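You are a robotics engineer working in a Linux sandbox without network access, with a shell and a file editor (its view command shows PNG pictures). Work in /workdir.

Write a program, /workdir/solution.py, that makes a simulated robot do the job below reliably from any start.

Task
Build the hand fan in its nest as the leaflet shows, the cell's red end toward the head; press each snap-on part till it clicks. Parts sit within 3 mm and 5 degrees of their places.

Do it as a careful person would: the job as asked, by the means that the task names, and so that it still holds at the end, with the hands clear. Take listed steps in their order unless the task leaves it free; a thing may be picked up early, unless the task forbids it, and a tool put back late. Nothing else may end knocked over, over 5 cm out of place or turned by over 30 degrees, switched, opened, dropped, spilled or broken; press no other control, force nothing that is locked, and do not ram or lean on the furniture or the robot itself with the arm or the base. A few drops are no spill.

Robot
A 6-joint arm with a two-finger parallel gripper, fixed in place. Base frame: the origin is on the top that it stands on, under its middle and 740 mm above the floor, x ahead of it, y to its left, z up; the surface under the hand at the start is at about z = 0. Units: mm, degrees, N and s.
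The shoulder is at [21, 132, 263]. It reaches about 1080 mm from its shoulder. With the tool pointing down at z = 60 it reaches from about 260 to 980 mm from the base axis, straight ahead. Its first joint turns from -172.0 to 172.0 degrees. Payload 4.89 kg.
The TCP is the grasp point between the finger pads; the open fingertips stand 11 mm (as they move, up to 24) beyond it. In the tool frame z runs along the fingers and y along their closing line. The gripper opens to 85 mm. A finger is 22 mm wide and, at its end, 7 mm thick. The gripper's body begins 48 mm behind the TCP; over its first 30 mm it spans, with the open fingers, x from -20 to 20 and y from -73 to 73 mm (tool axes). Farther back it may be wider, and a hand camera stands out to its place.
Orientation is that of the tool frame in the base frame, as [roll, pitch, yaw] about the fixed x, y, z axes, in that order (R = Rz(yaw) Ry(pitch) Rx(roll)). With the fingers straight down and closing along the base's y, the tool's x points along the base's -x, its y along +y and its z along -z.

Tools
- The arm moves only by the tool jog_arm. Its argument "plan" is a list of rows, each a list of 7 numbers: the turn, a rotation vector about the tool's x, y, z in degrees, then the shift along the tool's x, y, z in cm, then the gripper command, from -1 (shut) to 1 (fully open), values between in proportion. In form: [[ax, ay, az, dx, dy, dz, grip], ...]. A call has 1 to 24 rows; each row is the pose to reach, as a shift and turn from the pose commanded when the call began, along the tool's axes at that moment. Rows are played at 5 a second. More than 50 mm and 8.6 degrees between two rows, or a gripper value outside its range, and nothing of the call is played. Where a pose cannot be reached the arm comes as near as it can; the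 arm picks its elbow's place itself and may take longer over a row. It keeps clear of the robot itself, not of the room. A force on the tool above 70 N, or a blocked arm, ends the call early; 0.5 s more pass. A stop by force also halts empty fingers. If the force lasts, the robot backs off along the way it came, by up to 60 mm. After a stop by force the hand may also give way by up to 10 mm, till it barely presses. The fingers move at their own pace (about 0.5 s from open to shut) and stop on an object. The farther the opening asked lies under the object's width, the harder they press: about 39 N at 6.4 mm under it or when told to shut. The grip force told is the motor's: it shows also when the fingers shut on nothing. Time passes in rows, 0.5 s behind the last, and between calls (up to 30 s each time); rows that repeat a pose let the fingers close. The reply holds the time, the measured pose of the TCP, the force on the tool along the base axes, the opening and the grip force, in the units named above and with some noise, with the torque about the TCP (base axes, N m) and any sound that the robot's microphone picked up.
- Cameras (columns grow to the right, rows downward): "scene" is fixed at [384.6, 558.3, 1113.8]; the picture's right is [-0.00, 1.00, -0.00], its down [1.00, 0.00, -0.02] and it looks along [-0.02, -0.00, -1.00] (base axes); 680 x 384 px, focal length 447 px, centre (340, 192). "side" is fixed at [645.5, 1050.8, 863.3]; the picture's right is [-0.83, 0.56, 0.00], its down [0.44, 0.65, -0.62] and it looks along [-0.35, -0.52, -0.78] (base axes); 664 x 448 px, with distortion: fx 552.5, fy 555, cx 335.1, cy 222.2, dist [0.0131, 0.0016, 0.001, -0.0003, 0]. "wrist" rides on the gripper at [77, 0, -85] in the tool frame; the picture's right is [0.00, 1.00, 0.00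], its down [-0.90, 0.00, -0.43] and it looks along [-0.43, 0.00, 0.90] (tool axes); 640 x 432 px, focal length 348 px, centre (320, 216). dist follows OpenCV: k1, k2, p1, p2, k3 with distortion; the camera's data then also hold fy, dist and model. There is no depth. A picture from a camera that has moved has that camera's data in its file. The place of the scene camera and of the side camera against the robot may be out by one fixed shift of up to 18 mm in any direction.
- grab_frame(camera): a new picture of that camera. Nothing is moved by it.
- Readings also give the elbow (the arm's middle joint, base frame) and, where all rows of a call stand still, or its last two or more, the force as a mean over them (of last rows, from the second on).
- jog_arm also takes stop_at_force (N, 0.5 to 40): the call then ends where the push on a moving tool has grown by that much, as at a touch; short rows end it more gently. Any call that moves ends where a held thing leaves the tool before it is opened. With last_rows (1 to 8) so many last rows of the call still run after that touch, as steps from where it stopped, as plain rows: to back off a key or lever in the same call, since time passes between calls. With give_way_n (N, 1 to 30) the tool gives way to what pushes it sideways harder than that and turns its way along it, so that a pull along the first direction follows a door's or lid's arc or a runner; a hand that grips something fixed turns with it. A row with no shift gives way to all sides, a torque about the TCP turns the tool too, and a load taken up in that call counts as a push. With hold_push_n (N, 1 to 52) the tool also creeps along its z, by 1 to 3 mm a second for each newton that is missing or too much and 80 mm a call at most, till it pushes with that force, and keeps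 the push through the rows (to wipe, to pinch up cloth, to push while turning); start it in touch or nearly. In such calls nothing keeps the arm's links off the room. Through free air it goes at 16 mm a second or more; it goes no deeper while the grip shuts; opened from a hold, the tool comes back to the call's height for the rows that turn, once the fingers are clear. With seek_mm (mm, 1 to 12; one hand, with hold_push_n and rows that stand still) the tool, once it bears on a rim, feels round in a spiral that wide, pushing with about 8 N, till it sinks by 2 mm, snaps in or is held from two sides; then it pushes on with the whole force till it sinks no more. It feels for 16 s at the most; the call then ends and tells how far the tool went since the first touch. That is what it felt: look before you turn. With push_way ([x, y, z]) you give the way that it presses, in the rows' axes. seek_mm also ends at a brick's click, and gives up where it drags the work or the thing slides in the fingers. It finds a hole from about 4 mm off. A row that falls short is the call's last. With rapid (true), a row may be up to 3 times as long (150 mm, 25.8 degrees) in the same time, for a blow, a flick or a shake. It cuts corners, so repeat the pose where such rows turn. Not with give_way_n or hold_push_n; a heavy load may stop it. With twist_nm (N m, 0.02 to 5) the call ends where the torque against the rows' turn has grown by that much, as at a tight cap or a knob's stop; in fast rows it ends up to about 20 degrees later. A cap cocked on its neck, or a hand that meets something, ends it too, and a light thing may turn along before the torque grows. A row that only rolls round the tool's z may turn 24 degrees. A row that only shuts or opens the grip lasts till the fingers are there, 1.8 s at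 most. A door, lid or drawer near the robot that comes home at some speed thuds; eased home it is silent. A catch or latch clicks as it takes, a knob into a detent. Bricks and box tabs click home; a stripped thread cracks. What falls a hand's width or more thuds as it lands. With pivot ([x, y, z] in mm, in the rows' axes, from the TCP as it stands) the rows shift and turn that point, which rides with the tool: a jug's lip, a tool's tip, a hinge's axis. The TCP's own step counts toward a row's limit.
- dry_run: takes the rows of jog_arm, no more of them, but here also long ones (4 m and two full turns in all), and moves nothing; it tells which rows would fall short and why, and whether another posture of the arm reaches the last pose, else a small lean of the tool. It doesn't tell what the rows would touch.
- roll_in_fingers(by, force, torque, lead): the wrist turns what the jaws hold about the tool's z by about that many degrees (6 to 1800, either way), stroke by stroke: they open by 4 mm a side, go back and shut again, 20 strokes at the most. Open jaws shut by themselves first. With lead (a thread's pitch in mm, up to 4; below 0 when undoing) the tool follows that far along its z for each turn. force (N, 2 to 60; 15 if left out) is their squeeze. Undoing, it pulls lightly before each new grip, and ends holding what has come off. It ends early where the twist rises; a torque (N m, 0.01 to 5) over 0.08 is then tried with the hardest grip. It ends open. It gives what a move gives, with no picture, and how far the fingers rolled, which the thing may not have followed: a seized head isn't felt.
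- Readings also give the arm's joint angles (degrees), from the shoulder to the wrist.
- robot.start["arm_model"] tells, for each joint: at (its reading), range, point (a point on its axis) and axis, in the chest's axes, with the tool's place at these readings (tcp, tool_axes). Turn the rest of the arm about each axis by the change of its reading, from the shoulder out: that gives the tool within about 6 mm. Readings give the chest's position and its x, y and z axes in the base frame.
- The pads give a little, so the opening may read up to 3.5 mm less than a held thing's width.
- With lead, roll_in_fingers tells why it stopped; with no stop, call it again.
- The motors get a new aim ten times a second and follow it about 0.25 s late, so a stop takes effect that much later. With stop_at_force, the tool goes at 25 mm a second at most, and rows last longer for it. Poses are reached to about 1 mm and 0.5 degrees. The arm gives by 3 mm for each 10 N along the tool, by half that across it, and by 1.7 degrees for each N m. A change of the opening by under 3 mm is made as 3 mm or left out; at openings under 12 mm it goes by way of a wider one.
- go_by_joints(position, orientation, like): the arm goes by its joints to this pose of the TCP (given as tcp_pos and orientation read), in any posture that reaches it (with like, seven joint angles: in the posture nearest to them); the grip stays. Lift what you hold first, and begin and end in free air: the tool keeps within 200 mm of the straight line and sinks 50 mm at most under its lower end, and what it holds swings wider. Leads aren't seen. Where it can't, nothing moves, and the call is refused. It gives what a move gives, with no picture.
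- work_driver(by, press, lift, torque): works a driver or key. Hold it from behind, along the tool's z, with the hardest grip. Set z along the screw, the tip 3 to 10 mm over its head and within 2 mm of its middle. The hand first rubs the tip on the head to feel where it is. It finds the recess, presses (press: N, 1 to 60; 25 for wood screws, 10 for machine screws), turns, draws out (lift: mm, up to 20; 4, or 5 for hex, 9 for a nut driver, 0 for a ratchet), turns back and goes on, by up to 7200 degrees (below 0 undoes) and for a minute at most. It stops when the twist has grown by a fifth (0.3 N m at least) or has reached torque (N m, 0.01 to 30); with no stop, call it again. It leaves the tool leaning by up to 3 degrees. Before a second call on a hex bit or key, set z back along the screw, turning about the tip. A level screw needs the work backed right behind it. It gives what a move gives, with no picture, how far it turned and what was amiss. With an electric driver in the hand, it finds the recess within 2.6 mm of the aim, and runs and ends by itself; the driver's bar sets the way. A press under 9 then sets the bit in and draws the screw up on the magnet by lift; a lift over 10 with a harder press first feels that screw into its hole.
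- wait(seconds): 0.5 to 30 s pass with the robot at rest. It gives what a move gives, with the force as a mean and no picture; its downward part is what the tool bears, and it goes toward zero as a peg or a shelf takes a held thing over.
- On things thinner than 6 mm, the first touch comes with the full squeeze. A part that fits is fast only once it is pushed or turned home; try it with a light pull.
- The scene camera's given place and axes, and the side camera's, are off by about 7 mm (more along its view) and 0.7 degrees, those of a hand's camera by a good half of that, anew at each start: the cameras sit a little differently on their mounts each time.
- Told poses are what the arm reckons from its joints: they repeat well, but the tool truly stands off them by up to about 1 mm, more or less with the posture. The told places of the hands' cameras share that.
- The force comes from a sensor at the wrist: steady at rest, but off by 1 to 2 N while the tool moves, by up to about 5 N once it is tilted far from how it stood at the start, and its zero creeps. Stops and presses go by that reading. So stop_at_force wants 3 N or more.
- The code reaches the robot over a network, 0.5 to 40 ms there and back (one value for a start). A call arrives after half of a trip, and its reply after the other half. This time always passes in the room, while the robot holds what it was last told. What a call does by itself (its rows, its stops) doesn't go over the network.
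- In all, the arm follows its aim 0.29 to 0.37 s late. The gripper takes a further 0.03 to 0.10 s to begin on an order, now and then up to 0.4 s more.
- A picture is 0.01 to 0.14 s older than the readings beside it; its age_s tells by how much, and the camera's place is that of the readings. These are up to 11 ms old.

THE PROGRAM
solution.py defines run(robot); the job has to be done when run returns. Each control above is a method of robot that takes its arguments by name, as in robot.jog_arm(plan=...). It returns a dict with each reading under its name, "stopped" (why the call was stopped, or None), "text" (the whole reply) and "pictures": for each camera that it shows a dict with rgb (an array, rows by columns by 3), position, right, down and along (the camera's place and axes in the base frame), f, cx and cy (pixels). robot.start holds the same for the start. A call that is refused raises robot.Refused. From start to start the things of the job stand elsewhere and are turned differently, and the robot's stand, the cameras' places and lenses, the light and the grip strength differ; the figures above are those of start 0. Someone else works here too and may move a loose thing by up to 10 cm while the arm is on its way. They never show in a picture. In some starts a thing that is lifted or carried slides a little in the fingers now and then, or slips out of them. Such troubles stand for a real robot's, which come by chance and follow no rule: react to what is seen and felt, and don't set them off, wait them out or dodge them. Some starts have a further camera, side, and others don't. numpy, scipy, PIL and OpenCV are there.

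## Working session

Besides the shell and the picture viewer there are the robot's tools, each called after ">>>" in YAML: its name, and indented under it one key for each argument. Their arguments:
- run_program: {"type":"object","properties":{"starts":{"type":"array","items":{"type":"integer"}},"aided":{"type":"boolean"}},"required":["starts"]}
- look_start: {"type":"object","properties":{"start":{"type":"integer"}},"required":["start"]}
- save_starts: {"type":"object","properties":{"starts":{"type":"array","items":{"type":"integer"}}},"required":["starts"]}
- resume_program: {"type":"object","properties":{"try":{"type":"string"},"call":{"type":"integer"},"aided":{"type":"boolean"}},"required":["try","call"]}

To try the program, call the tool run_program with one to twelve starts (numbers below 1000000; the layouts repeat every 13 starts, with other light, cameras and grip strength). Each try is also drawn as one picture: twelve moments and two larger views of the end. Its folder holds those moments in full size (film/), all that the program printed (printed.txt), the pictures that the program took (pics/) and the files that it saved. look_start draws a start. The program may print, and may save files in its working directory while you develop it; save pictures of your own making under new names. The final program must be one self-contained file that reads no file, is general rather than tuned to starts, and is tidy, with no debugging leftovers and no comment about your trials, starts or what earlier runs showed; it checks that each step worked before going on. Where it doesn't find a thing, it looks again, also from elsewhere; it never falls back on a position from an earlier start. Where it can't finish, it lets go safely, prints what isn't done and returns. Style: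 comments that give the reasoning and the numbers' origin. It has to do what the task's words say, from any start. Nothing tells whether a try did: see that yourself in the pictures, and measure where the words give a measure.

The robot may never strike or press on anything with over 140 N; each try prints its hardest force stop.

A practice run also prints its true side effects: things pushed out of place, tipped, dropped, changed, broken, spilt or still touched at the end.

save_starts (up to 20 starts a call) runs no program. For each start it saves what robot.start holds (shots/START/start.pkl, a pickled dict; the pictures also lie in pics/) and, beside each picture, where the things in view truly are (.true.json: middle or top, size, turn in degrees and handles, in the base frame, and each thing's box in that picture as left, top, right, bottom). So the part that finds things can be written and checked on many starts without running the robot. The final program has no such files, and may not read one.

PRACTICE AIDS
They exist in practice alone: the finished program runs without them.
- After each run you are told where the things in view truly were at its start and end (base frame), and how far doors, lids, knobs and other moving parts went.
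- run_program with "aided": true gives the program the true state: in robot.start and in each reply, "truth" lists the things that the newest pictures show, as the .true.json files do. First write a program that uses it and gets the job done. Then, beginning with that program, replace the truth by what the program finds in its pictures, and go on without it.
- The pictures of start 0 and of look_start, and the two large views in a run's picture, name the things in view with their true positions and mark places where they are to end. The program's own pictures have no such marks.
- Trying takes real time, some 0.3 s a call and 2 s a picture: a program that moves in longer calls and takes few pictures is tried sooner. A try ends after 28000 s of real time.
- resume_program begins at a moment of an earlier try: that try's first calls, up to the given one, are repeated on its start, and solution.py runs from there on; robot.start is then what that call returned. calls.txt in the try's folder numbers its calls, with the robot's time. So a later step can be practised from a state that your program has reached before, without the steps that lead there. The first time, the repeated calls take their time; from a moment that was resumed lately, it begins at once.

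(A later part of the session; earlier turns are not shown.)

```bash
cd /workdir && cat src/a_geo.py src/b_shape.py src/c_models.py
```

```text
import collections
import contextlib
import copy
import functools
import itertools

import cv2
import numpy as np
from scipy.spatial import ConvexHull
from scipy.spatial.transform import Rotation

# ---------------------------------------------------------------- geometry
# Poses are 4 x 4 matrices; lengths are in mm and angles in degrees.

X, Y, Z = np.eye(3)
inv = np.linalg.inv
norm = np.linalg.norm


def unit(v):
    return np.asarray(v, float) / norm(v)


def pose(place=(0, 0, 0), axes=np.eye(3)):
    T = np.eye(4)
    T[:3, :3], T[:3, 3] = axes, place
    return T


def shift(x=0, y=0, z=0):
    return pose((x, y, z))


def turn(axis, degrees):
    return pose(axes=Rotation.from_rotvec(unit(axis) * degrees, degrees=True).as_matrix())


def nudge(six):
    """The pose for a shift (first three numbers) and a rotation vector (last three)."""
    return pose(six[:3], Rotation.from_rotvec(six[3:], degrees=True).as_matrix())


def six_of(T):
    return np.r_[T[:3, 3], Rotation.from_matrix(T[:3, :3]).as_rotvec(degrees=True)]


def apply(T, points):
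    return np.asarray(points, float) @ T[:3, :3].T + T[:3, 3]


def at(T):
    return T[:3, 3].copy()


def heading(degrees):
    return np.array([np.cos(np.radians(degrees)), np.sin(np.radians(degrees)), 0])


def bearing(v):
    return np.degrees(np.arctan2(v[1], v[0]))


def flat(place, yaw, z=0):
    """The upright pose at height z over or under a place."""
    return shift(place[0], place[1], z) @ turn(Z, yaw)


def apart(A, B):
    """Distance and angle between two poses."""
    six = six_of(inv(A) @ B)
    return norm(six[:3]), norm(six[3:])


DOWN = turn(X, 180)  # fingers straight down, closing along y, the camera on the +x side


# ---------------------------------------------------------------- shapes

def rectangle(x0, x1, y0, y1, z):
    return np.array([(x0, y0, z), (x1, y0, z), (x1, y1, z), (x0, y1, z)], float)


def box(x0, x1, y0, y1, z0, z1):
    return np.vstack([rectangle(x0, x1, y0, y1, z0), rectangle(x0, x1, y0, y1, z1)])


def circle(radius, z, x=0, y=0):
    sides = int(np.clip(3 * radius, 12, 64))
    # Widened so that the middles of the sides, where edges are sampled, lie on the circle.
    radius = radius / np.cos(np.pi / sides)
    return np.array([radius * heading(360 * k / sides) + (x, y, z) for k in range(sides)])


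def cylinder(radius, z0, z1, x=0, y=0):
    return np.vstack([circle(radius, z0, x, y), circle(radius, z1, x, y)])


def faces(corners):
    """The planes that bound the convex hull of the corners."""
    return np.unique(ConvexHull(corners).equations.round(5), axis=0)


def hidden(points, eye, solids):
    """Which points lie in, or seen from the eye behind, one of the convex solids."""
    result = np.zeros(len(points), bool)
    for planes in solids:
        # Each solid is shrunk by 0.15 mm so that it does not hide its own edges.
        a = points @ planes[:, :3].T + planes[:, 3] + 0.15
        b = planes[:, :3] @ eye + planes[:, 3] + 0.15
        crossing = a / np.where(a == b, 1e-9, a - b)
        enters = np.where(a > 0, np.where(b < a, crossing, 9), 0).max(1)
        leaves = np.where((b > 0) & (b > a), crossing, 1).min(1)
        result |= enters < leaves
    return result


class Shape:
    """A thing's edges, sampled at a spacing, and the room that it takes.

    solids are convex pieces, given by their corners, whose edges show; marks are loops of edges on faces that
    look up; screens only hide edges, and bulk only takes room.
    """

    def __init__(self, spacing, solids=(), marks=(), screens=(), bulk=()):
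        samples = []

        def edge(a, b, left, right, sharp):
            count = max(1, round(norm(b - a) / spacing))
            for k in range(count):
                samples.append([*(a + (b - a) * (k + 0.5) / count), *unit(b - a), *left, *right, sharp])

        for corners in solids:
            hull = ConvexHull(corners)
            normals = hull.equations[:, :3]
            for i, j in ((i, j) for i, row in enumerate(hull.neighbors) for j in row if i < j):
                if normals[i] @ normals[j] < 0.99999:
                    a, b = corners[np.intersect1d(hull.simplices[i], hull.simplices[j])]
                    # Two faces that both show differ enough in shade only at a bend of over 50 degrees.
                    edge(a, b, normals[i], normals[j], normals[i] @ normals[j] < 0.64)
        for loop in marks:
            for a, b in zip(loop, np.roll(loop, -1, axis=0)):
                edge(a, b, Z, Z, True)
        self.samples = np.array(samples)
        self.solids = [faces(corners) for corners in (*solids, *screens)]
        self.bodies = [*solids, *screens, *bulk]
        self.corners = np.vstack(self.bodies)

    def placed(self, T):
        return [apply(T, body) for body in self.bodies]

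    def plus(self, other, T):
        """This shape with another fixed to it at the pose T."""
        both = copy.copy(self)
        points, *directions, sharp = np.split(other.samples, [3, 6, 9, 12], axis=1)
        moved = np.hstack([apply(T, points), *(d @ T[:3, :3].T for d in directions), sharp])
        both.samples = np.vstack([self.samples, moved])
        both.solids = self.solids + [planes @ inv(T) for planes in other.solids]
        both.bodies = self.bodies + other.placed(T)
        both.corners = np.vstack(both.bodies)
        return both

    def edges(self, eye):
        """Points and directions of the edges that show from the eye (in the shape's frame)."""
        points, tangents, left, right, sharp = np.split(self.samples, [3, 6, 9, 12], axis=1)
        first, second = (((eye - points) * n).sum(1) > 0 for n in (left, right))
        shows = (first != second) | (first & (sharp[:, 0] > 0))
        shows[shows] = ~hidden(points[shows], eye, self.solids)
        return points[shows], tangents[shows]


# ---------------------------------------------------------------- the things
# Sizes were measured in calibrated pictures. Unless noted, a thing's origin is the middle of its
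# underside, z is up, and x points toward the fan's head once the thing is fitted.

def extruded(x0, x1, profile):
    """A bar along x whose cross-section is the (y, z) profile and its mirror image."""
    return np.array([(x, sign * y, z) for x in (x0, x1) for sign in (1, -1) for y, z in profile])


def chamfered(radius, z0, z1, chamfer, x=0):
    return np.vstack([cylinder(radius, z0, z1 - chamfer, x), circle(radius - chamfer, z1, x)])


# The robot's own slab, pedestal and pole, in the base frame.
STAND = Shape(50, [box(-110, 150, -215, 130, 68, 104), cylinder(100, 0, 68, 30), cylinder(30, 104, 700, -70, -170)])
# Nest: origin on the bench under the ring's centre.
NEST_TOP = 12.2
NEST = Shape(3, [box(-185, 59.8, -64.7, 64.7, 0, NEST_TOP), cylinder(50, NEST_TOP, 22.2),
                 box(-67, -53, -18.3, 18.3, NEST_TOP, 23)], bulk=[box(-135, -122, -28, 28, 0, 33)])
# Leaflet: origin at the middle of its front foot; it leans back, toward +x, by 35 degrees.
LEAFLET = Shape(6, marks=[np.array([(0, -210, 1), (0, 210, 1), (185, 210, 265), (185, -210, 265)])],
                bulk=[box(0.7 * (z - 12), 193, -210, 210, 0, z) for z in range(12, 277, 12)])
REST = Shape(3, [box(-101, 101, -52, 52, 0, 6), box(-76, -64, -22, 22, 6, 16.5)])
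# Shell: origin under the head's centre. Its rim and the top of its handle are what shows well.
SHELL = Shape(2, [np.vstack([circle(46.1, 42.6), circle(46, 37.4)])],
              [circle(40.9, 43.4), rectangle(-135.3, -47, -18.1, 18.1, 26.1)[[1, 0, 3, 2]],
               rectangle(-133.2, -47, -16.3, 16.3, 26.1)[[1, 0, 3, 2]]], [cylinder(44, 14, 41.9)],
              [box(-140, -40, -18.1, 18.1, 11, 26)])
MOTOR = Shape(1, [np.vstack([circle(11.6, 0), circle(11.95, 15.8)]), cylinder(1, 17, 24)], [circle(3.15, 16.7)])
BLADE = np.array([(-2.3, 10.9, 8.9), (-8, 18.5, 9), (-11.6, 23.7, 9), (-12.4, 27.8, 9), (-11.3, 32.3, 9),
                  (-6.9, 33.4, 7.7), (0, 34.3, 5.4), (7.6, 33, 3.3), (12.2, 27.7, 2.6), (13.6, 20.7, 2.6),
                  (11.4, 14.8, 2.6), (7, 8.4, 2.2)])
ROTOR = Shape(1.5, marks=[apply(turn(Z, 72 * k), BLADE) for k in range(5)] + [circle(10, 17.5)],
              screens=[chamfered(10.9, 0, 17.5, 0.9)], bulk=[cylinder(34.5, 2, 9.5)])
# Board: upright, its chamfered edge down and its components toward -x.
SOCKET = box(-4, -0.8, -4.25, 4.25, 11.2, 17.6)
BOARD = Shape(1, [extruded(-0.8, 0.8, [(12, 0), (13, 1), (13, 19.8)]), SOCKET], screens=[box(-5, -0.8, -8, 8, 2, 8)])
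# Of a board that stands in a slot, only the top edge and the socket under it show clearly.
BOARD_TOP = Shape(1, [SOCKET], [rectangle(-0.8, 0.8, -13, 13, 19.8)], BOARD.bodies[:1])
# Cell: origin at its centre, the red end toward +x.
CELL = Shape(1.5, [apply(turn(Y, 90), chamfered(9.1, 19, 32.5, 0.5)),
                   apply(turn(Y, -90), chamfered(9.1, -19, 32.5, 0.5))])
COVER = Shape(1.5, [extruded(-44.4, 44.4, [(18.1, 3.4), (18.1, 9), (16, 12.8), (11.3, 14.8)]),
                    chamfered(3, 14.8, 20.5, 0.6, 20.1)], [circle(0.9, 14.8, 2.1, y) for y in (-5, 0, 5)])
KNOB = Shape(1, [cylinder(8.1, 0, 9.3)])
# Tail loop: origin under the slotted face.
TAIL = Shape(1.2, [extruded(-10.1, 0, [(17, 0), (17, 19.9), (11.7, 24.3)]), box(-23.5, -18.4, -16.6, 16.6, 0, 8)]
             + [box(-18.4, -10.1, 13.6 * s, 16.6 * s, 0, 8) for s in (1, -1)])
GUARD = Shape(2, [cylinder(40.2, 0.9, 3.9)], [circle(36.9, 3.9), circle(15.3, 3.7), circle(11, 12.9)],
              [chamfered(12, 3.7, 12.9, 1)])
CAP = Shape(1.2, [cylinder(16.1, 0, 10.3)])
# Cell holder: its slot for the board runs along x through two pairs of posts.
HOLDER = Shape(1.5, [box(-50, 50, -40, 40, 0, 6.2)]
               + [box(x, x + 5.3, 1.1 * s, 4 * s, 6.2, 14.3) for x in (-42, -15.2) for s in (1, -1)])
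SLOTS = [shift(-26, 0, 6.2) @ turn(Z, side) for side in (90, -90)]

# How the loose things lie about: their colour and the height at which most of it shows, the turn after which they
# look the same (0: any), their pose over a level frame, how far they may be off it in height, roll and pitch, and
# the piece that has the colour, if not all of it has.
Look = collections.namedtuple('Look', 'shape colour height period lying play patch',
                              defaults=(shift(), (0.15, 0, 0), None))
LOOKS = dict(
    # The shell may lie on the bench, on its rest or half on each.
    shell=Look(SHELL, 'grey', 33, 360, shift(z=2) @ turn(Y, -2), (3, 3, 4)),
    rest=Look(REST, 'blue', 6, 360),
    holder=Look(HOLDER, 'blue', 6, 360),
    # The cell's sleeve is as green as the bench, so the cell is sought by its red end.
    cell=Look(CELL, 'red', 18, 360, shift(-25.75, 0, 9.2), patch=CELL.bodies[0]),
    rotor=Look(ROTOR, 'blue', 7, 72),
    knob=Look(KNOB, 'blue', 6, 0),
    guard=Look(GUARD, 'grey', 4, 0),
    cover=Look(COVER, 'grey', 10, 360),
    cap=Look(CAP, 'grey', 6, 0),
    motor=Look(MOTOR, 'grey', 10, 0),
    tail=Look(TAIL, 'grey', 12, 360),
    # The board lies on its components, its top edge toward +x.
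    board=Look(BOARD, 'green', 6, 360, shift(z=5.4) @ turn(Y, 4.5) @ turn(Z, 180) @ turn(Y, -90) @ shift(z=-10)))
STANDING_BOARD = Look(BOARD_TOP, 'grey', 18, 360, patch=rectangle(-4, -0.8, -4.25, 4.25, 17.6))

# The parts in the leaflet's order. x, tips: where on the part the fingertips go, so that they stay clear of the
# shell; width: what the pads hold there; top: the height of the face to press on; seat: the part's pose in the
# shell (the shell's in the nest); mouth: its height there where it first comes near anything on the way down.
Part = collections.namedtuple('Part', 'x tips width top seat mouth')
PARTS = dict(
    shell=Part(-85, 13, 36.2, None, shift(0, 0, NEST_TOP), 24),
    motor=Part(0, 7, 23.9, 16, shift(0, 0, 4.8), 11),
    rotor=Part(0, 9.5, 21.6, 17.5, shift(0, 0, 20.8), 32),
    board=Part(-5, 13.5, 26, None, shift(-53.9, 0, 12.6), 26),
    cell=Part(0, -2, 18.2, 9.1, shift(-96.5, 0, 21.5), 33),
    cover=Part(0, 2.5, 36.2, 14.8, shift(-91.3, 0, 22), 31),
    knob=Part(0, 2.5, 15.8, 9.3, shift(-71.2, 0, 35.3), 43),
    tail=Part(-12, 4, 34.4, 24.3, shift(-136, 0, 10.5), 37),
    guard=Part(0, 5.5, 24, 12.9, shift(0, 0, 38.8), 44),
    cap=Part(0, 2.5, 31.8, 10.3, shift(0, 0, 41.5), 52))
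```

```bash
cd /workdir && cat src/d_vision.py src/e_arm.py
```

```text
# ---------------------------------------------------------------- pictures

# Maps of the bench cover all that the arm reaches, in cells of 2 mm; columns run along x and rows along y.
MESH, EXTENT, MAP = 2, 1100, (1101, 1101)


def cells(points):
    return np.clip((np.asarray(points)[..., :2] + EXTENT) / MESH, 0, MAP[0] - 1).round().astype(np.int32)


def disc(radius):
    size = 2 * round(radius / MESH) + 1
    return cv2.getStructuringElement(cv2.MORPH_ELLIPSE, (size, size))


# The hand camera in the tool frame, from the robot's data sheet.
CAMERA = pose((77, 0, -85), np.array([[0, 1, 0], [-0.90277, 0, -0.43013], [-0.43013, 0, 0.90277]]).T)


def reach_of_tips(gap):
    """How far the fingertips stand beyond the TCP: they swing on 57 mm links (11 mm open, 24.6 at most)."""
    return 11.2 + 0.96 * (np.sqrt(57.15 ** 2 - (gap / 2 - 4.9) ** 2) - 43.05)


def finger_boxes(gap):
    """Pad, finger and links of each side, as boxes in the tool frame."""
    tip, y = reach_of_tips(gap), gap / 2
    side = [box(-11, 11, y, y + 7.5, tip - 38, tip),
            np.vstack([rectangle(-8, 8, y + 7, y + 9, tip - 10), box(-8, 8, y + 7, y + 21, tip - 55, tip - 22)]),
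            np.vstack([rectangle(-19, 19, y - 1, y + 27, tip - 40), rectangle(-20, 20, 5, 73, -55)])]
    return [corners * (1, sign, 1) for corners in side for sign in (1, -1)]


class View:
    """A picture with its camera; for the hand camera, also the correction to its told pose, the TCP and the gap."""

    def __init__(self, picture, mount=np.eye(4), tcp=None, gap=None):
        self.rgb = picture['rgb'].astype(np.float32)
        self.size = np.array(self.rgb.shape[1::-1])
        axes = Rotation.from_matrix(np.array([picture[k] for k in ('right', 'down', 'along')]).T)
        self.told = pose(picture['position'], axes.as_matrix())
        if tcp is not None:
            # The told places of the camera and of the TCP disagree by up to 1 mm; moves go by the TCP's.
            self.told[:3, 3] += tcp - at(self.told @ inv(CAMERA))
        self.camera = self.told @ mount
        self.hand = self.told @ inv(CAMERA)
        self.focal = np.array([picture['f'], picture.get('fy', picture['f'])])
        self.centre = np.array([picture['cx'], picture['cy']]) - 0.5
        self.robot = STAND.bodies + ([] if gap is None else [apply(self.hand, body) for body in finger_boxes(gap)])
        self.screens = [faces(body) for body in self.robot]
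        smooth = cv2.GaussianBlur(self.rgb, (0, 0), 0.7)
        self.slopes = [cv2.Sobel(smooth, -1, dx, 1 - dx, scale=1 / 8) for dx in (1, 0)]
        # Most of a picture is plain, so the median slope tells the grain; an edge has to stand well over it.
        self.faint = 0.8 + 2 * np.median(norm(self.slopes[0], axis=2))

    def hide(self, shape, T):
        """From now on, edges behind the shape at the pose T are not expected to show."""
        self.screens += [planes @ inv(T) for planes in shape.solids]

    def project(self, points, camera=None):
        local = apply(inv(self.camera if camera is None else camera), points)
        return self.centre + self.focal * local[..., :2] / np.maximum(local[..., 2:], 1)

    def inside(self, pixels, margin=3):
        return ((pixels > margin) & (pixels < self.size - 1 - margin)).all(-1)

    def plan(self, image, z):
        """An image of this view's size redrawn on the map, as if all that it shows lay at the height z."""
        K = np.array([[self.focal[0], 0, self.centre[0]], [0, self.focal[1], self.centre[1]], [0, 0, 1]])
        places = np.array([[MESH, 0, -EXTENT], [0, MESH, -EXTENT], [0, 0, z], [0, 0, 1]])
        return cv2.warpPerspective(image.astype(np.float32), K @ inv(self.camera)[:3] @ places, MAP,
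                                   flags=cv2.INTER_LINEAR | cv2.WARP_INVERSE_MAP)

    def silhouette(self, bodies, brush=5):
        """Which pixels the convex bodies (corners in the base frame) take up, painted with a brush that wide."""
        mask = np.zeros(self.size[::-1], np.uint8)
        for body in bodies:
            depth = apply(inv(self.camera), body)[:, 2] - 10
            ahead = body[depth > 0]
            # What reaches behind the camera is cut off 10 mm before it.
            cuts = [a + (b - a) * p / (p - q) for a, p in zip(ahead, depth[depth > 0])
                    for b, q in zip(body[depth <= 0], depth[depth <= 0])]
            if len(ahead):
                cv2.fillConvexPoly(mask, cv2.convexHull(self.project([*ahead, *cuts]).round().astype(np.int32)), 1)
        return cv2.dilate(mask, np.ones((brush, brush))) > 0

    def colours(self):
        """For each pixel, from 0 to 1, how much it looks like each material; brightness does not count."""
        r, g, b = np.log(cv2.GaussianBlur(self.rgb, (0, 0), 0.8) + 5).transpose(2, 0, 1)

        def over(value, limit):
            return np.clip(0.5 + (value - limit) / 0.1, 0, 1)

        # As (r - g, b - g) the bench reads about (-0.6, -0.17), white and grey (0, 0), the blue things (-0.4, 0.3
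        # or more) and the board (-0.6, -0.35). Glare draws each toward white. The board's green is only some 0.16
        # yellower than the bench's, which colour casts could undo, so it is judged against the bench.
        yellow = g - b + 0.25 * (r - g)
        bench = np.median(np.append(yellow[(g - r > 0.3) & (g > b)], 0))
        return dict(grey=over(r - g, -0.17) * over(g - r, -0.35) * over(g - b, -0.12), red=over(r - g, 0.45),
                    blue=over(b - g, 0.08), green=over(yellow - bench, 0.09) * over(g - r, 0.17))

    def clarity(self):
        """How well each pixel shows the bench: best straight under the camera, not at all behind the robot."""
        pixels = np.dstack(np.meshgrid(*map(np.arange, self.size)))
        rays = np.dstack([(pixels - self.centre) / self.focal, np.ones(self.size[::-1])])
        steepness = np.maximum(-rays @ self.camera[2, :3] / norm(rays, axis=2), 0)
        return steepness ** 8 * (steepness > 0.5) * ~self.silhouette(self.robot)

    def tint(self, bodies, colour):
        """The share of the bodies' silhouette that has the colour, as far as the robot leaves it in sight."""
        mask = self.silhouette(bodies, 1) & ~self.silhouette(self.robot)
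        return self.colours[colour][mask].sum() / (mask.sum() + 10)

    def outline(self, shape, T):
        """The shape's edge points that should show, with their pixels and the edges' normals there."""
        points, tangents = shape.edges(apply(inv(T), at(self.camera)))
        pixels = self.project(apply(T, points))
        along = self.project(apply(T, points + 0.1 * tangents)) - pixels
        normals = along[:, ::-1] * (-1, 1) / (norm(along, axis=1, keepdims=True) + 1e-9)
        keep = self.inside(pixels) & ~hidden(apply(T, points), at(self.camera), self.screens)
        return points[keep], pixels[keep], normals[keep]

    def nearest_edges(self, pixels, normals, reach):
        """For each pixel, the offset along its normal to the best edge within reach (nan if none)."""
        steps = np.arange(-reach - 0.5, reach + 0.6, 0.5)
        where = (pixels[:, None] + steps[:, None] * normals[:, None]).astype(np.float32)
        gx, gy = (cv2.remap(g, where, None, cv2.INTER_CUBIC) for g in self.slopes)
        nx, ny = normals.T[:, :, None, None]
        across, along = norm(gx * nx + gy * ny, axis=2), norm(gx * ny - gy * nx, axis=2)
        before, here, after = across[:, :-2], across[:, 1:-1], across[:, 2:]
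        peak = (here >= before) & (here > after) & (here > self.faint) & (here > 1.5 * along[:, 1:-1])
        merit = peak * here / (here + 3 * self.faint) * (1 - 0.6 * (steps[1:-1] / reach) ** 2)
        best = np.arange(len(pixels)), merit.argmax(1)
        vertex = 0.25 * (before - after)[best] / np.minimum((before - 2 * here + after)[best], -1e-6)
        return np.where(peak[best], steps[1:-1][best[1]] + vertex, np.nan)


def search(view, shape, guesses, radius, step):
    """Slides each guess over a level grid; gives the poses whose edges best follow the picture's, best first."""
    gx, gy = view.slopes
    xx, xy, yy = (gx * gx).sum(2), (gx * gy).sum(2), (gy * gy).sum(2)
    # An edge's direction as the double angle: a match scores 1, texture averages 0, and contrast hardly counts.
    field = np.dstack([xx - yy, 2 * xy]) / (xx + yy + 4 * view.faint ** 2)[..., None]
    ticks = np.arange(-(radius // step), radius // step + 1) * step
    grid = np.array([p for p in itertools.product(ticks, ticks, [0]) if norm(p) <= radius])
    results = []
    for T in guesses:
        points, pixels, normals = view.outline(shape, T)
        if len(points) < 10:
            continue
        some = np.linspace(0, len(points) - 1, min(len(points), 160)).astype(int)
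        where = view.project(apply(T, points[some]) + grid[:, None]).astype(np.float32)
        nx, ny = normals[some].T
        scores = (cv2.remap(field, where, None, cv2.INTER_LINEAR) * np.c_[nx * nx - ny * ny, 2 * nx * ny]).sum(2)
        scores = scores.mean(1)
        results.append((scores.max(), pose(grid[scores.argmax()]) @ T))
    return [T for _, T in sorted(results, key=lambda r: -r[0])]


def refine(views, shape, T, freedom, reaches=(3, 2, 1.5), frame=None, mount_freedom=(0,) * 6, seen=None):
    """Fits the shape's pose to the edges in the views.

    freedom holds how far the pose may plausibly be off along and about each axis of the frame (0: not at all;
    the frame is the shape's own if none is given), mount_freedom the same for the hand camera, which is then corrected in the views.
    seen may give for each view the pose at which the shape appears in it, if that is far from T.
    Gives the pose and the support: the share of the shape's edges that the pictures show within a pixel.
    """
    spread = np.r_[freedom, mount_freedom].astype(float)
    free = np.flatnonzero(spread)
    cameras = [view.camera for view in views]
    frame = T if frame is None else frame
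    x, support = np.zeros(12), 0

    def moved(x):
        return frame @ nudge(x[:6]) @ inv(frame) @ T

    for reach in reaches:
        matches, expected = [], 0
        for view, camera, start in zip(views, cameras, seen or [moved(x)] * len(views)):
            points, pixels, normals = view.outline(shape, start)
            expected += len(points)
            if len(points):
                offsets = view.nearest_edges(pixels, normals, reach)
                ok = ~np.isnan(offsets)
                matches.append((view, camera, points[ok], (pixels * normals).sum(1)[ok] + offsets[ok], normals[ok]))
        if sum(len(match[2]) for match in matches) < 12:
            return T, 0

        def misses(x):
            placed, mount = moved(x), nudge(x[6:])
            return np.concatenate([(view.project(apply(placed, points), camera @ mount) * normals).sum(1) - found
                                   for view, camera, points, found, normals in matches])

        for _ in range(4):
            r = misses(x)
            J = np.stack([(misses(x + 0.01 * np.eye(12)[i]) - r) / 0.01 for i in free], axis=1)
            # Cauchy weights drop false edges. Neighbouring samples err alike, so 40 count as independent per view.
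            scale = max(0.4, reach / 4, np.median(np.abs(r)))
            w = min(1, 40 * len(views) / len(r)) / (0.4 ** 2 * (1 + (r / scale) ** 2))
            x[free] -= np.linalg.solve(J.T @ (w[:, None] * J) + np.diag(spread[free] ** -2),
                                       J.T @ (w * r) + x[free] / spread[free] ** 2)
        for view, camera in zip(views, cameras):
            view.camera = camera @ nudge(x[6:])
        support, seen = (np.abs(misses(x)) < 1).sum() / expected, None
    return moved(x), support


# ---------------------------------------------------------------- the arm

class Trouble(Exception):
    """A step did not work out; a fresh attempt may."""


STIFFNESS = 10 / 3  # N for each mm that the arm gives along the tool; twice that across it


def between(A, B, step=45, twist=8):
    """Poses along the straight line from A to B, no farther apart than a row may be."""
    six = six_of(inv(A) @ B)
    count = int(max(1, np.ceil(norm(six[:3]) / step), np.ceil(norm(six[3:]) / twist)))
    return [A @ nudge(six * k / count) for k in range(1, count + 1)]


class Linkage:
    """The arm's geometry in its usual posture; the link lengths are those of the arm model."""

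    def __init__(self, start):
        model = start['arm_model']
        self.origin = np.add(model['point'][0], start['chest position'])
        self.limits = np.delete(model['range'], 2, axis=0)  # the third of the seven joints is a dummy
        self.limits[2] = 20, 160  # a straighter elbow moves the hand poorly; a sharper one meets the robot's body

    def solve(self, T):
        """Joint angles and the centres of the two elbow and three wrist housings; None if out of reach."""
        x, _, z, place = T[:3].T
        wrist = place - 242.1 * z - self.origin
        if norm(wrist[:2]) < 160:
            return None
        j1 = bearing(wrist) - np.degrees(np.arcsin(134 / norm(wrist[:2])))
        out, side = heading(j1), heading(j1 + 90)
        if abs(z @ side) > 0.9:
            return None
        back = unit(np.cross(side, z))
        u, v = (wrist + 100 * back) @ out, (wrist + 100 * back)[2]
        cosine = (u * u + v * v - 425 ** 2 - 392 ** 2) / (2 * 425 * 392)
        if abs(cosine) > 1:
            return None
        j3 = np.arccos(cosine)
        j2 = np.arctan2(u, v) - np.arctan2(392 * np.sin(j3), 425 + 392 * cosine)
        j4 = j2 + j3 + np.arctan2(-back[2], -back @ out)
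        j6 = np.arctan2(np.cross(back, x) @ z, back @ x)
        joints = np.r_[j1, np.degrees([j2, j3, j4, np.arccos(z @ side), j6])]
        elbow = 425 * (np.sin(j2) * out + np.cos(j2) * Z)
        return joints, self.origin + [elbow + 138 * side, elbow, wrist + 100 * back - 134 * side, wrist + 100 * back, wrist]

    def margin(self, T):
        """How many degrees the joints stay from their limits at T (negative if it cannot be reached)."""
        solution = self.solve(T)
        if solution is None:
            return -99
        room = np.minimum(solution[0] - self.limits[:, 0], self.limits[:, 1] - solution[0])
        return room.min()

    def axes(self, joints):
        j1, j2, j3, j4, j5, j6 = joints
        return (turn(Z, j1) @ turn(Y, j2 + j3 - j4) @ turn(X, 90 - j5) @ turn(Z, 180 - j6) @ DOWN)[:3, :3]

    def at_ease(self, T):
        """T moved toward or away from the base to where the hand can turn and rise freely."""
        wrist = (at(T) - 242.1 * T[:3, 2] - self.origin) * (1, 1, 0)
        return pose(unit(wrist) * np.clip(norm(wrist), 420, 750) - wrist) @ T

    def swing(self, A, B):
        """Poses from A to B round the base, with the wrist turning the way that its limits allow."""
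        joints = [self.solve(T)[0] for T in (A, B)]
        wrists = [at(T) - 242.1 * T[:3, 2] - self.origin for T in (A, B)]
        polar = [np.array([norm(w[:2]), bearing(w), at(T)[2]]) for w, T in zip(wrists, (A, B))]

        def point(t):
            radius, angle, height = polar[0] + (polar[1] - polar[0]) * t
            axes = self.axes(joints[0] + (joints[1] - joints[0]) * t)
            place = self.origin + radius * heading(angle) + 242.1 * axes[:, 2]
            return pose((place[0], place[1], height), axes)

        fine = [point(t) for t in np.linspace(0, 1, 9)]
        count = int(np.ceil(8 * max((np.array(apart(P, Q)) / (45, 8)).max() for P, Q in zip(fine, fine[1:]))))
        return [point(k / count) for k in range(1, count)] + [B]


class Arm:
    """Moves the tool to poses in the base frame. Rows count from the commanded pose, so that is tracked."""

    def __init__(self, robot):
        self.robot, self.reading = robot, robot.start
        self.linkage = Linkage(robot.start)
        self.goal, self.opening = self.pose, self.gap
        self.clicked, self.tare = False, np.zeros(3)

    @property
    def pose(self):
        axes = Rotation.from_euler('xyz', self.reading['orientation'], degrees=True)
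        return pose(self.reading['tcp_pos'], axes.as_matrix())

    @property
    def gap(self):
        return self.reading['finger_gap']

    @property
    def force(self):
        """The force on the tool, against the reading when it last began to feel its way."""
        return self.reading['wrist_force'] - self.tare

    @property
    def push(self):
        return self.force[2]

    def rows(self, poses):
        rows, last = [], np.zeros(3)
        for T in poses:
            step, twist = np.split(six_of(inv(self.goal) @ T), 2)
            # Past half a revolution, a rotation vector has to grow on and not flip.
            last = twist - 360 * unit(twist) if norm(twist - last) > 200 else twist
            rows.append(np.r_[last, step / 10, min(1, self.opening / 42.5 - 1)].tolist())
        return rows

    def accepts(self, poses):
        """Whether the robot, which alone knows its own body and stand, can pass through the poses."""
        some = np.unique(np.linspace(len(poses) - 1, 0, 24).round().astype(int))
        return 'fall short' not in self.robot.dry_run(plan=self.rows([poses[k] for k in some]))['text']

    def call(self, poses, **options):
        """Plays one call's rows; True if the touch that was asked for ended them."""
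        try:
            self.reading = self.robot.jog_arm(plan=self.rows(poses), **options)
        except self.robot.Refused as refusal:
            raise Trouble(str(refusal)) from refusal
        self.clicked |= 'snap' in str(self.reading.get('heard'))
        stopped = self.reading['stopped']
        if 'seek_mm' in options:
            self.goal = self.pose
        elif not stopped:
            self.goal = poses[-1]
        elif 'as was asked' in stopped:
            way = unit(at(poses[-1]) - at(self.goal))
            self.goal = pose(way * (way @ (at(self.pose) - at(self.goal)))) @ self.goal
            return True
        else:
            self.goal = self.pose
            raise Trouble(stopped)
        return False

    def follow(self, poses):
        """Goes through the poses, in free air."""
        while poses:
            # Beyond half a revolution the rows' rotation vectors would lie farther apart than their poses.
            batch = list(itertools.takewhile(lambda T: apart(self.goal, T)[1] < 170, poses[:24]))
            poses = poses[len(batch):]
            self.call(batch)
            distance, angle = apart(self.goal, self.pose)
            if distance > 6 or angle > 4:
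                self.goal = self.pose
                raise Trouble('the arm fell short of a pose')
            if distance > 1 or angle > 0.5:
                # Poses are reached to 1 mm and 0.5 degrees; more than that is drift in the tracking.
                self.goal = self.goal @ nudge(0.7 * six_of(inv(self.goal) @ self.pose))
                poses = between(self.goal, poses[0]) + poses[1:] if poses else []

    def move(self, T, step=45):
        self.follow(between(self.goal, T, step))

    def settle(self, T):
        """Goes to T and takes out what is left of the sideways error; the arm ignores steps under 0.8 mm."""
        self.move(shift(z=2) @ T, 10)
        self.tare += self.force
        for _ in range(3):
            miss = (at(T) - at(self.pose)) * (1, 1, 0)
            if norm(miss) < 0.25:
                break
            self.call([pose(miss - 0.8 * Z) @ self.goal])

    def feel(self, depth, step=1.5):
        """Goes down to the height depth, or until the push on the tool has grown by 4 N."""
        self.tare += self.force
        poses = between(self.goal, shift(z=depth - self.pose[2, 3]) @ self.goal, step)
        for first in range(0, len(poses), 24):
            if self.call(poses[first:first + 24], stop_at_force=4):
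                break

    def ease(self):
        """Takes the push off, so that nothing springs when the fingers open."""
        for _ in range(3):
            if self.push > 4:
                self.call([shift(z=self.push / STIFFNESS) @ self.goal])

    def rise(self, height):
        self.move(shift(z=height) @ self.goal, 15)

    def grip(self, opening):
        self.opening = max(0, opening)
        self.call([self.goal])
```

```bash
cd /workdir && cat src/f_room.py src/g_find.py src/h_job.py
```

```text
# ---------------------------------------------------------------- keeping clear

def skin(corners, spacing):
    """Points all over the surface of the corners' convex hull."""
    points = []
    for triangle in corners[ConvexHull(corners).simplices]:
        n = int(np.ceil(norm(triangle - np.roll(triangle, 1, axis=0), axis=1).max() / spacing))
        points += [np.array([i, j, n - i - j]) @ triangle / n for i in range(n + 1) for j in range(n + 1 - i)]
    points = np.array(points)
    return points[np.unique((points / (0.6 * spacing)).round(), axis=0, return_index=True)[1]]


# Behind the fingers, in the tool frame: the gripper's body, the wrist sensor, and the camera on its bracket.
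BODY = np.vstack([skin(corners, 14) for corners in
                  (box(-20, 20, -73, 73, -78, -48), cylinder(48, -200, -78), box(30, 98, -21, 21, -130, -65))])
# The arm's housings reach some 65 mm from their centres; their upper halves can meet nothing that the lower miss.
HOUSING = np.array([65 * (np.cos(dip) * heading(a) - np.sin(dip) * Z)
                    for a in range(0, 360, 30) for dip in (0, 0.5, 1, 1.5)])


@functools.cache
def hand_points(gap):
    """Points on the hand, in the tool frame."""
    return np.vstack([BODY] + [np.vstack([corners, skin(corners, 8)]) for corners in finger_boxes(gap)])


class Room:
    """What is known to stand on the bench."""

    def __init__(self, linkage):
        self.linkage = linkage
        self.things = {'stand': (STAND, shift())}  # name: (shape, pose)

    def __getitem__(self, name):
        return self.things[name][1]

    def bodies(self, names):
        return [body for name in names if name in self.things for body in self.things[name][0].placed(self[name])]

    def floor(self, place):
        """The height of what a thing would lie on at a place: the bench, or the plate of a fixture."""
        for name in {'nest', 'rest', 'holder'} & set(self.things):
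            plate, point = self.things[name][0].bodies[0], apply(inv(self[name]), place)
            if (plate.min(0) < point)[:2].all() and (point < plate.max(0))[:2].all():
                return plate[:, 2].max()
        return 0

    def relief(self, margin, without=()):
        """A map of heights, with all things widened by the margin."""
        heights = np.zeros(MAP, np.float32)
        bodies = self.bodies(name for name in self.things if name not in without)
        for body in sorted(bodies, key=lambda body: body[:, 2].max()):
            cv2.fillConvexPoly(heights, cv2.convexHull(cells(body)), body[:, 2].max() + 1)
        return cv2.dilate(heights, disc(margin))

    def free_places(self, near):
        """Places on the bench that are clear all round and easy to reach, the nearest first."""
        places = apply(self['nest'], list(itertools.product(range(-380, 1, 30), range(-480, 481, 30), [0])))
        column, row = cells(places).T
        reach = norm((places - self.linkage.origin)[:, :2], axis=1)
        places = places[(self.relief(50)[row, column] == 0) & (reach > 400) & (reach < 780)]
        return places[np.argsort(norm(places - near, axis=1))]

    def robot_points(self, T, hand):
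        joints = self.linkage.solve(T)[1]
        centres = np.vstack([joints, np.linspace(joints[1], joints[2], 6)[1:-1]])
        return np.vstack([apply(T, hand), (centres[:, None] + HOUSING).reshape(-1, 3)])

    def lift(self, T, hand, relief):
        """How far the tool would have to rise from T for the hand and the arm to clear the relief."""
        points = self.robot_points(T, hand)
        column, row = cells(points).T
        return (relief[row, column] - points[:, 2]).max()

    def overhang(self, T, hand):
        """How far the robot stands out toward the walls, which are just past the bench's back and right edges."""
        if self.linkage.margin(T) < 0:
            return np.inf
        if 'nest' not in self.things:
            return 0
        # The nest is bolted square to the bench, 350 mm from the one edge and 640 mm from the other.
        x, y, _ = apply(inv(self['nest']), self.robot_points(T, hand)).T
        return max(0, x.max() - 330, -640 - y.min())

    def fits(self, T, hand, relief, rise=0):
        """Whether the tool can stand at T, and rise from there."""
        return (self.overhang(T, hand) == 0 and self.lift(T, hand, relief) <= 0
                and self.overhang(shift(z=rise) @ T, hand) == 0)

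    def route(self, stops, hand, pace):
        """Rows through the stops: straight up, round the base low over whatever is in the way, and straight down."""
        way = stops[:1] + [T for P, Q in zip(stops, stops[1:]) for T in self.linkage.swing(P, Q)]
        if not all(map(self.linkage.solve, way)):
            return None
        # Passing 12 mm over at least 20 mm also clears any small part that is no longer where it was seen.
        relief = np.maximum(self.relief(18), 20) + 12
        level = min(T[2, 3] for T in stops)
        way = [shift(z=level - T[2, 3]) @ T for T in way] if pace < 1 else way
        if not all(map(self.linkage.solve, way)):
            return None
        level = np.array([T[2, 3] for T in way])
        needed = level + [max(0, self.lift(T, hand, relief)) for T in way]
        # The arm cuts corners, so it climbs a row early, comes down a row late and pauses at both ends.
        blocked = np.pad(np.where(needed > level, needed, 0), 1)
        needed = np.max([needed, blocked[:-2], blocked[2:]], axis=0)
        way = [shift(z=z) @ T for z, T in zip(needed - level, way)]
        overhangs = [self.overhang(T, hand) for T in way]
        if max(overhangs) == np.inf or max(overhangs) > overhangs[0] + 10:
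            return None
        way = [stops[0], way[0], *way, way[-1], stops[-1]]
        return [T for P, Q in zip(way, way[1:]) for T in between(P, Q, 48 * pace, 8.3 * pace ** 0.5)]

# ---------------------------------------------------------------- finding things

def nest_candidates(view):
    """Rough poses of the nest, best first: where a pale plate with a dark ring and two dark bars matches the map."""
    shown = view.plan(np.ones(view.size[::-1]), 15)[::2, ::2] > 0.99
    pale = np.sqrt(view.plan(view.rgb.min(2), 15))[::2, ::2]
    pale[~shown] = np.median(pale[shown])
    ticks = np.arange(-160, 161, 2 * MESH)
    grid = np.dstack([*np.meshgrid(ticks, ticks), np.zeros((len(ticks),) * 2)])
    yaws, scores = range(0, 360, 5), []
    for yaw in yaws:
        x, y, _ = np.moveaxis(apply(shift(-62.5) @ turn(Z, -yaw), grid), 2, 0)
        r = np.hypot(x, y)
        dark = ((r > 35) & (r < 50)) | ((abs(x + 60) < 7) & (abs(y) < 18)) | ((abs(x + 128) < 7) & (abs(y) < 28))
        plate = (abs(x + 62.5) < 122.5) & (abs(y) < 65) & ~dark
        # The ring gets three times the weight, so that it counts about as much as the outline.
        weight = (abs(x + 62.5) < 140) * (abs(y) < 83) * (1 + 2 * (r < 60))
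        weight = weight / weight.sum()
        pattern = plate - (weight * plate).sum()
        variance = cv2.filter2D(pale ** 2, -1, weight) - cv2.filter2D(pale, -1, weight) ** 2
        scores.append(cv2.filter2D(pale, -1, weight * pattern)
                      / np.sqrt((np.maximum(variance, 0) + 1) * (weight * pattern ** 2).sum()))
    best, which = np.max(scores, axis=0), np.argmax(scores, axis=0)
    # Other things correlate by 0.5 at the most.
    peaks = np.argwhere((best == cv2.dilate(best, np.ones((31, 31)))) & shown & (best > 0.52))
    return [flat(2 * MESH * peak[::-1] - EXTENT, yaws[which[tuple(peak)]]) @ shift(62.5)
            for peak in sorted(peaks, key=lambda peak: -best[tuple(peak)])]


def mosaic(views, colour, z, known):
    """A map of how much each place at the height z shows the colour, where the known bodies do not hide it."""
    weights = [view.clarity * ~view.silhouette(known) for view in views]
    total = sum(view.plan(weight * view.colours[colour], z) for view, weight in zip(views, weights))
    return total / (sum(view.plan(weight, z) for view, weight in zip(views, weights)) + 1e-4)


def coloured(look, T):
    """The bodies of a thing at the pose T that have its colour."""
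    return look.shape.placed(T) if look.patch is None else [apply(T, look.patch)]


def candidates(patches, look):
    """Level poses at which the thing's footprint has the colour and the band around it has not, with their scores."""
    size = int(norm(look.shape.corners, axis=1).max() / MESH) + 8
    x, y, width, height = cv2.boundingRect(cv2.dilate((patches > 0.5).astype(np.uint8), np.ones((21, 21))))
    if not width:
        return []
    patches = patches[y:y + height, x:x + width]
    yaws, scores = range(0, look.period or 1, 12), []
    for yaw in yaws:
        footprint = np.zeros((2 * size + 1,) * 2, np.float32)
        for body in coloured(look, turn(Z, yaw) @ look.lying):
            cv2.fillConvexPoly(footprint, cv2.convexHull((body[:, :2] / MESH + size).round().astype(np.int32)), 1)
        band = cv2.dilate(footprint, disc(10)) - cv2.dilate(footprint, disc(2))
        scores.append(cv2.filter2D(patches, -1, footprint / footprint.sum() - band / band.sum(),
                                   borderType=cv2.BORDER_CONSTANT))
    best, which = np.max(scores, axis=0), np.argmax(scores, axis=0)
    peaks = np.argwhere((best == cv2.dilate(best, np.ones((17, 17)))) & (best > 0.25))
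    return [(best[tuple(peak)], flat(MESH * (peak[::-1] + (x, y)) - EXTENT, yaws[which[tuple(peak)]]))
            for peak in sorted(peaks, key=lambda peak: -best[tuple(peak)])]


def best_views(views, shape, T):
    """The one or two views that show most of the shape from nearest by."""
    def quality(view):
        corners = view.project(apply(T, shape.corners))
        columns, rows = corners[view.inside(corners)].astype(int).T
        return (view.clarity[rows, columns] ** 0.3).sum() / norm(at(view.camera) - at(T))

    views = sorted(views, key=quality, reverse=True)[:2]
    return [view for view in views if quality(view) >= 0.4 * quality(views[0])]


def measure(views, look, T, radius, swivel):
    """Fits a thing that lies within a radius and a swivel of the pose T; gives its pose and the support."""
    F = T @ inv(look.lying)
    yaws = range(-swivel, swivel + 1, 3) if look.period else (0,)
    heights, _, pitches = ((-play, 0, play) if play > 1 else (0,) for play in look.play)
    guesses = [F @ turn(Z, yaw) @ shift(z=z) @ turn(Y, pitch) @ look.lying
               for yaw in yaws for z in heights for pitch in pitches]
    freedom = (4, 4, *look.play, 4 * bool(look.period))
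    fits = [refine(views, look.shape, S, freedom, (4, 3, 2, 1.5), S @ inv(look.lying))
            for S in search(views[0], look.shape, guesses, radius, 0.8)[:len(heights) + len(pitches) - 1]]
    return max(fits, key=lambda fit: fit[1], default=(T, 0))


def end_for_end(look, T):
    middle = pose(apply(T, (look.shape.corners.min(0) + look.shape.corners.max(0)) / 2))
    return middle @ turn(Z, 180) @ inv(middle) @ T


def identify(views, look, F):
    """Fits a thing at a candidate's level pose, whose colour patch does not tell which end is which."""
    views = best_views(views, look.shape, F @ look.lying)
    if look.shape is CELL:
        return measure(views, look, F @ look.lying, 6, 180)
    ends = [F @ look.lying, end_for_end(look, F @ look.lying)][:1 + (look.period == 360)]
    return max((measure(views, look, T, 10, 12) for T in ends), key=lambda fit: fit[1])

def gaze(place, yaw, height):
    """The upright tool pose that puts the camera this high over a place, in the finger-free part of its picture."""
    return flat(place, yaw) @ shift(0.27 * height - CAMERA[0, 3], 0, height + CAMERA[2, 3]) @ DOWN


class Surveyor:
    """Takes the hand camera about and keeps the room's list of things up to date."""

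    def __init__(self, robot):
        self.robot, self.arm = robot, Arm(robot)
        self.room = Room(self.arm.linkage)
        self.mount = np.eye(4)
        self.loose = list(LOOKS)  # the things that lie about
        self.lost = {}  # name: where a thing was when it went missing

    def look(self):
        picture = self.robot.grab_frame(camera='wrist')['pictures']['wrist']
        return View(picture, self.mount, at(self.arm.pose), self.arm.gap)

    def hand(self):
        return hand_points(round(max(self.arm.gap, self.arm.opening)))

    def pace(self):
        return 1

    def reach(self, T, onward=()):
        """Goes to T if the robot can get there and on through the onward poses; True if so."""
        hand, here, linkage = self.hand(), self.arm.goal, self.arm.linkage
        for stops in ([here, T], [here, linkage.at_ease(here), linkage.at_ease(T), T]):
            rows = all(map(linkage.solve, stops)) and self.room.route(stops, hand, self.pace())
            if rows and self.arm.accepts([*rows, *onward]):
                self.arm.follow(rows)
                return True
        return False

    def go(self, *targets):
        """Goes to the first of the poses that the robot can get to, and gives its number."""
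        for number, T in enumerate(targets):
            if self.reach(T):
                return number
        raise Trouble('no way leads there')

    def view_from(self, place, yaws, height):
        hand, relief = self.hand(), self.room.relief(20)
        self.go(*[T for T in (gaze(place, yaw, height) for yaw in yaws) if self.room.fits(T, hand, relief)])
        return self.look()

    def find_nest(self):
        # With the camera 420 mm up, the fingers pass over all things, of which the leaflet is the highest.
        self.arm.move(flat(at(self.arm.goal), bearing(self.arm.goal[:3, 0]), 335) @ DOWN)
        pictures, origin = self.robot.start['pictures'], self.arm.linkage.origin
        for aside in (-30, 30, 0, None):
            for N in (N for name in ('scene', 'wrist') for N in nest_candidates(View(pictures[name]))[:2]):
                self.room.things['nest'] = NEST, N
                view = self.view_from(at(N), bearing(N[:3, 0]) + np.array([180, 160, 200, 135, 225]), 420)
                N = search(view, NEST, [N @ turn(Z, d) for d in range(-6, 7, 2)], 50, 1.5)[0]
                N, support = refine([view], NEST, N, (5, 5, 4, 0, 0, 3))
                if support > 0.4:
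                    self.room.things['nest'] = NEST, flat(at(N), bearing(N[:3, 0]))
                    return view
                del self.room.things['nest']
            if aside is not None:
                # The arm may be hiding the nest. The scene camera hangs over the bench, so there is room near it.
                angle = bearing(pictures['scene']['position'] - origin) + aside
                self.go(gaze(origin + 500 * heading(angle), angle + 180, 420))
                pictures = {name: self.robot.grab_frame(camera=name)['pictures'][name] for name in ('scene', 'wrist')}
        raise Trouble('the nest is not to be seen')

    def find_leaflet(self, view):
        guesses = [self.room['nest'] @ shift(110, y) @ turn(Z, yaw) for y in range(-210, 211, 70)
                   for yaw in range(-12, 13)]
        L, support = refine([view], LEAFLET, search(view, LEAFLET, guesses, 70, 2)[0], (5, 5, 0, 0, 0, 3))
        self.room.things['leaflet'] = LEAFLET, L

    def calibrate(self, first):
        """Finds how the hand camera truly sits: only then do views of the nest from all sides agree."""
        N, views = self.room['nest'], [first]
        for side in (180, 90, 0, -90):
            with contextlib.suppress(Trouble):
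                yaws = [bearing(N[:3, 0]) + side + d for d in (0, 20, -20)]
                views.append(self.view_from(apply(N, (-40, 0, 0)), yaws, 190))
        guesses = [shift(z=z) @ N for z in range(-18, 19, 3)]
        seen = [refine([view], NEST, search(view, NEST, guesses, 24, 1)[0], (5, 5, 5, 0.5, 0.5, 3), (5, 3, 2))[0]
                for view in views]
        # The camera's told place is off by some 4 mm and 0.5 degrees.
        N, support = refine(views, NEST, N, (5, 5, 0, 0, 0, 3), (2, 3, 2, 1.5), None, (4, 4, 7, 0.5, 0.5, 0.5), seen)
        if support < 0.6:
            raise Trouble('the views of the nest do not agree')
        self.room.things['nest'] = NEST, N
        self.mount = inv(first.told) @ first.camera
        return views

    def overviews(self, height):
        """Pictures that between them show all of the bench in front of the leaflet, as far as the arm reaches."""
        N, linkage = self.room['nest'], self.arm.linkage
        places = apply(N, list(itertools.product(range(-430, 140, 40), range(-500, 501, 40), [0])))
        radii = norm((places - linkage.origin)[:, :2], axis=1)
        places = places[(radii > 130) & (radii < 1050)]
        hand, relief = self.hand(), self.room.relief(20)
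        stations = [gaze(place, yaw, height) for place in places[::3] for yaw in range(0, 360, 45)]
        stations = [T for T in stations if norm((at(T) - linkage.origin)[:2]) > 370 and linkage.margin(T) > 5
                    and self.room.fits(T, hand, relief)]
        # The fingers leave the picture free down to a little under its middle; a border keeps whole parts inside.
        lens = View(self.robot.start['pictures']['wrist'])
        pixels = np.array([lens.project(places, T @ CAMERA) for T in stations])
        shows = lens.inside(pixels, 35) & (pixels[..., 1] < lens.centre[1] + 0.13 * lens.focal[1])
        views, unseen = [], np.ones(len(places), bool)
        while (shows & unseen).sum(1).max() > 4:
            travel = [norm(at(T) - at(self.arm.goal)) + 2 * apart(T, self.arm.goal)[1] for T in stations]
            best = np.argsort(np.divide(travel, 60) - (shows & unseen).sum(1) - 99 * (shows & unseen).any(1))[:12]
            unseen &= ~shows[best[self.go(*(stations[k] for k in best))]]
            views.append(self.look())
        return views

    def find(self, name, views):
        """Looks for a loose thing in the views and enters it in the room; True if it was found."""
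        look, room = LOOKS[name], self.room
        room.things.pop(name, None)
        alike = [other for other in LOOKS if other in ('shell', 'cell') or LOOKS[other].colour == look.colour]
        patches = mosaic(views, look.colour, look.height, room.bodies(['leaflet', 'nest', 'fan', *alike]))
        fits = []
        for score, F in candidates(patches, look):
            x, y, _ = apply(inv(room['nest']), at(F))
            if -480 < x < 250 and abs(y) < 620 and len(fits) < 4:
                floor = room.floor(at(F)) if name in PARTS and name != 'shell' else 0
                T, support = identify(views, look, shift(z=floor) @ F)
                fits.append((score * support, T))
        merit, T = max(fits, key=lambda fit: fit[0], default=(0, None))
        if merit > 0.2:
            room.things[name] = look.shape, T
        return merit > 0.2

    def find_all(self, views):
        for name in self.loose:
            self.room.things.pop(name, None)
        for name in self.loose:
            self.find(name, views)

    def survey(self):
        view = self.find_nest()
        self.find_leaflet(view)
        views = self.calibrate(view)
        self.find_leaflet(view)
        self.find_all(views + self.overviews(360))

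    def locate(self, name):
        """Makes sure that the room has the thing: it is sought around its last place, then all over the bench."""
        if name not in self.room.things and name in self.lost:
            place, views = self.lost.pop(name), []
            for side in (180, 0, 90, -90):
                with contextlib.suppress(Trouble):
                    yaws = bearing(place - self.arm.linkage.origin) + side + np.array([0, 25, -25])
                    views.append(self.view_from(place, yaws, 330))
                    if self.find(name, views):
                        break
        for height in (330, 260):
            if name not in self.room.things:
                self.find_all(self.overviews(height))
        if name not in self.room.things:
            raise Trouble(f'the {name} is not to be seen')

    def lose(self, name):
        self.lost[name] = at(self.room.things.pop(name)[1])

    def stands(self, name):
        """Whether this is the board, standing on its edge."""
        return name == 'board' and name in self.room.things and self.room[name][2, 2] > 0.7

    def sight(self, name, view, radius, swivel):
        """Measures a loose thing anew from close by."""
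        look, T = LOOKS[name], self.room[name]
        if self.stands(name):
            # Its foot is in the holder's slot, in which it leans by a few degrees.
            look, H = STANDING_BOARD, self.sight('holder', view, radius, 3)
            foot = min((H @ slot for slot in SLOTS), key=lambda foot: apart(foot, T)[1])
            T = search(view, look.shape, [foot @ turn(Y, pitch) for pitch in range(-8, 9, 2)], 0, 1)[0]
            T, support = refine([view], look.shape, T, (0.2, 2, 0.1, 0, 5, 2), (4, 3, 2, 1.5))
        else:
            if name == 'holder' and 'cell' in self.room.things:
                view.hide(*self.room.things['cell'])
            T, support = measure([view], look, T, radius, swivel)
            if name in ('board', 'cover'):
                # From far above, their two ends look much the same.
                other, better = measure([view], look, end_for_end(look, T), 4, 3)
                if better > max(0.6, support + 0.1):
                    self.room.things[name] = look.shape, other
                    raise Trouble(f'the {name} lies the other way round')
        if support < 0.4 or view.tint(coloured(look, T), look.colour) < 0.3:
            self.lose(name)
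            raise Trouble(f'the {name} is no longer where it was seen')
        self.room.things[name] = look.shape, T
        return T
```

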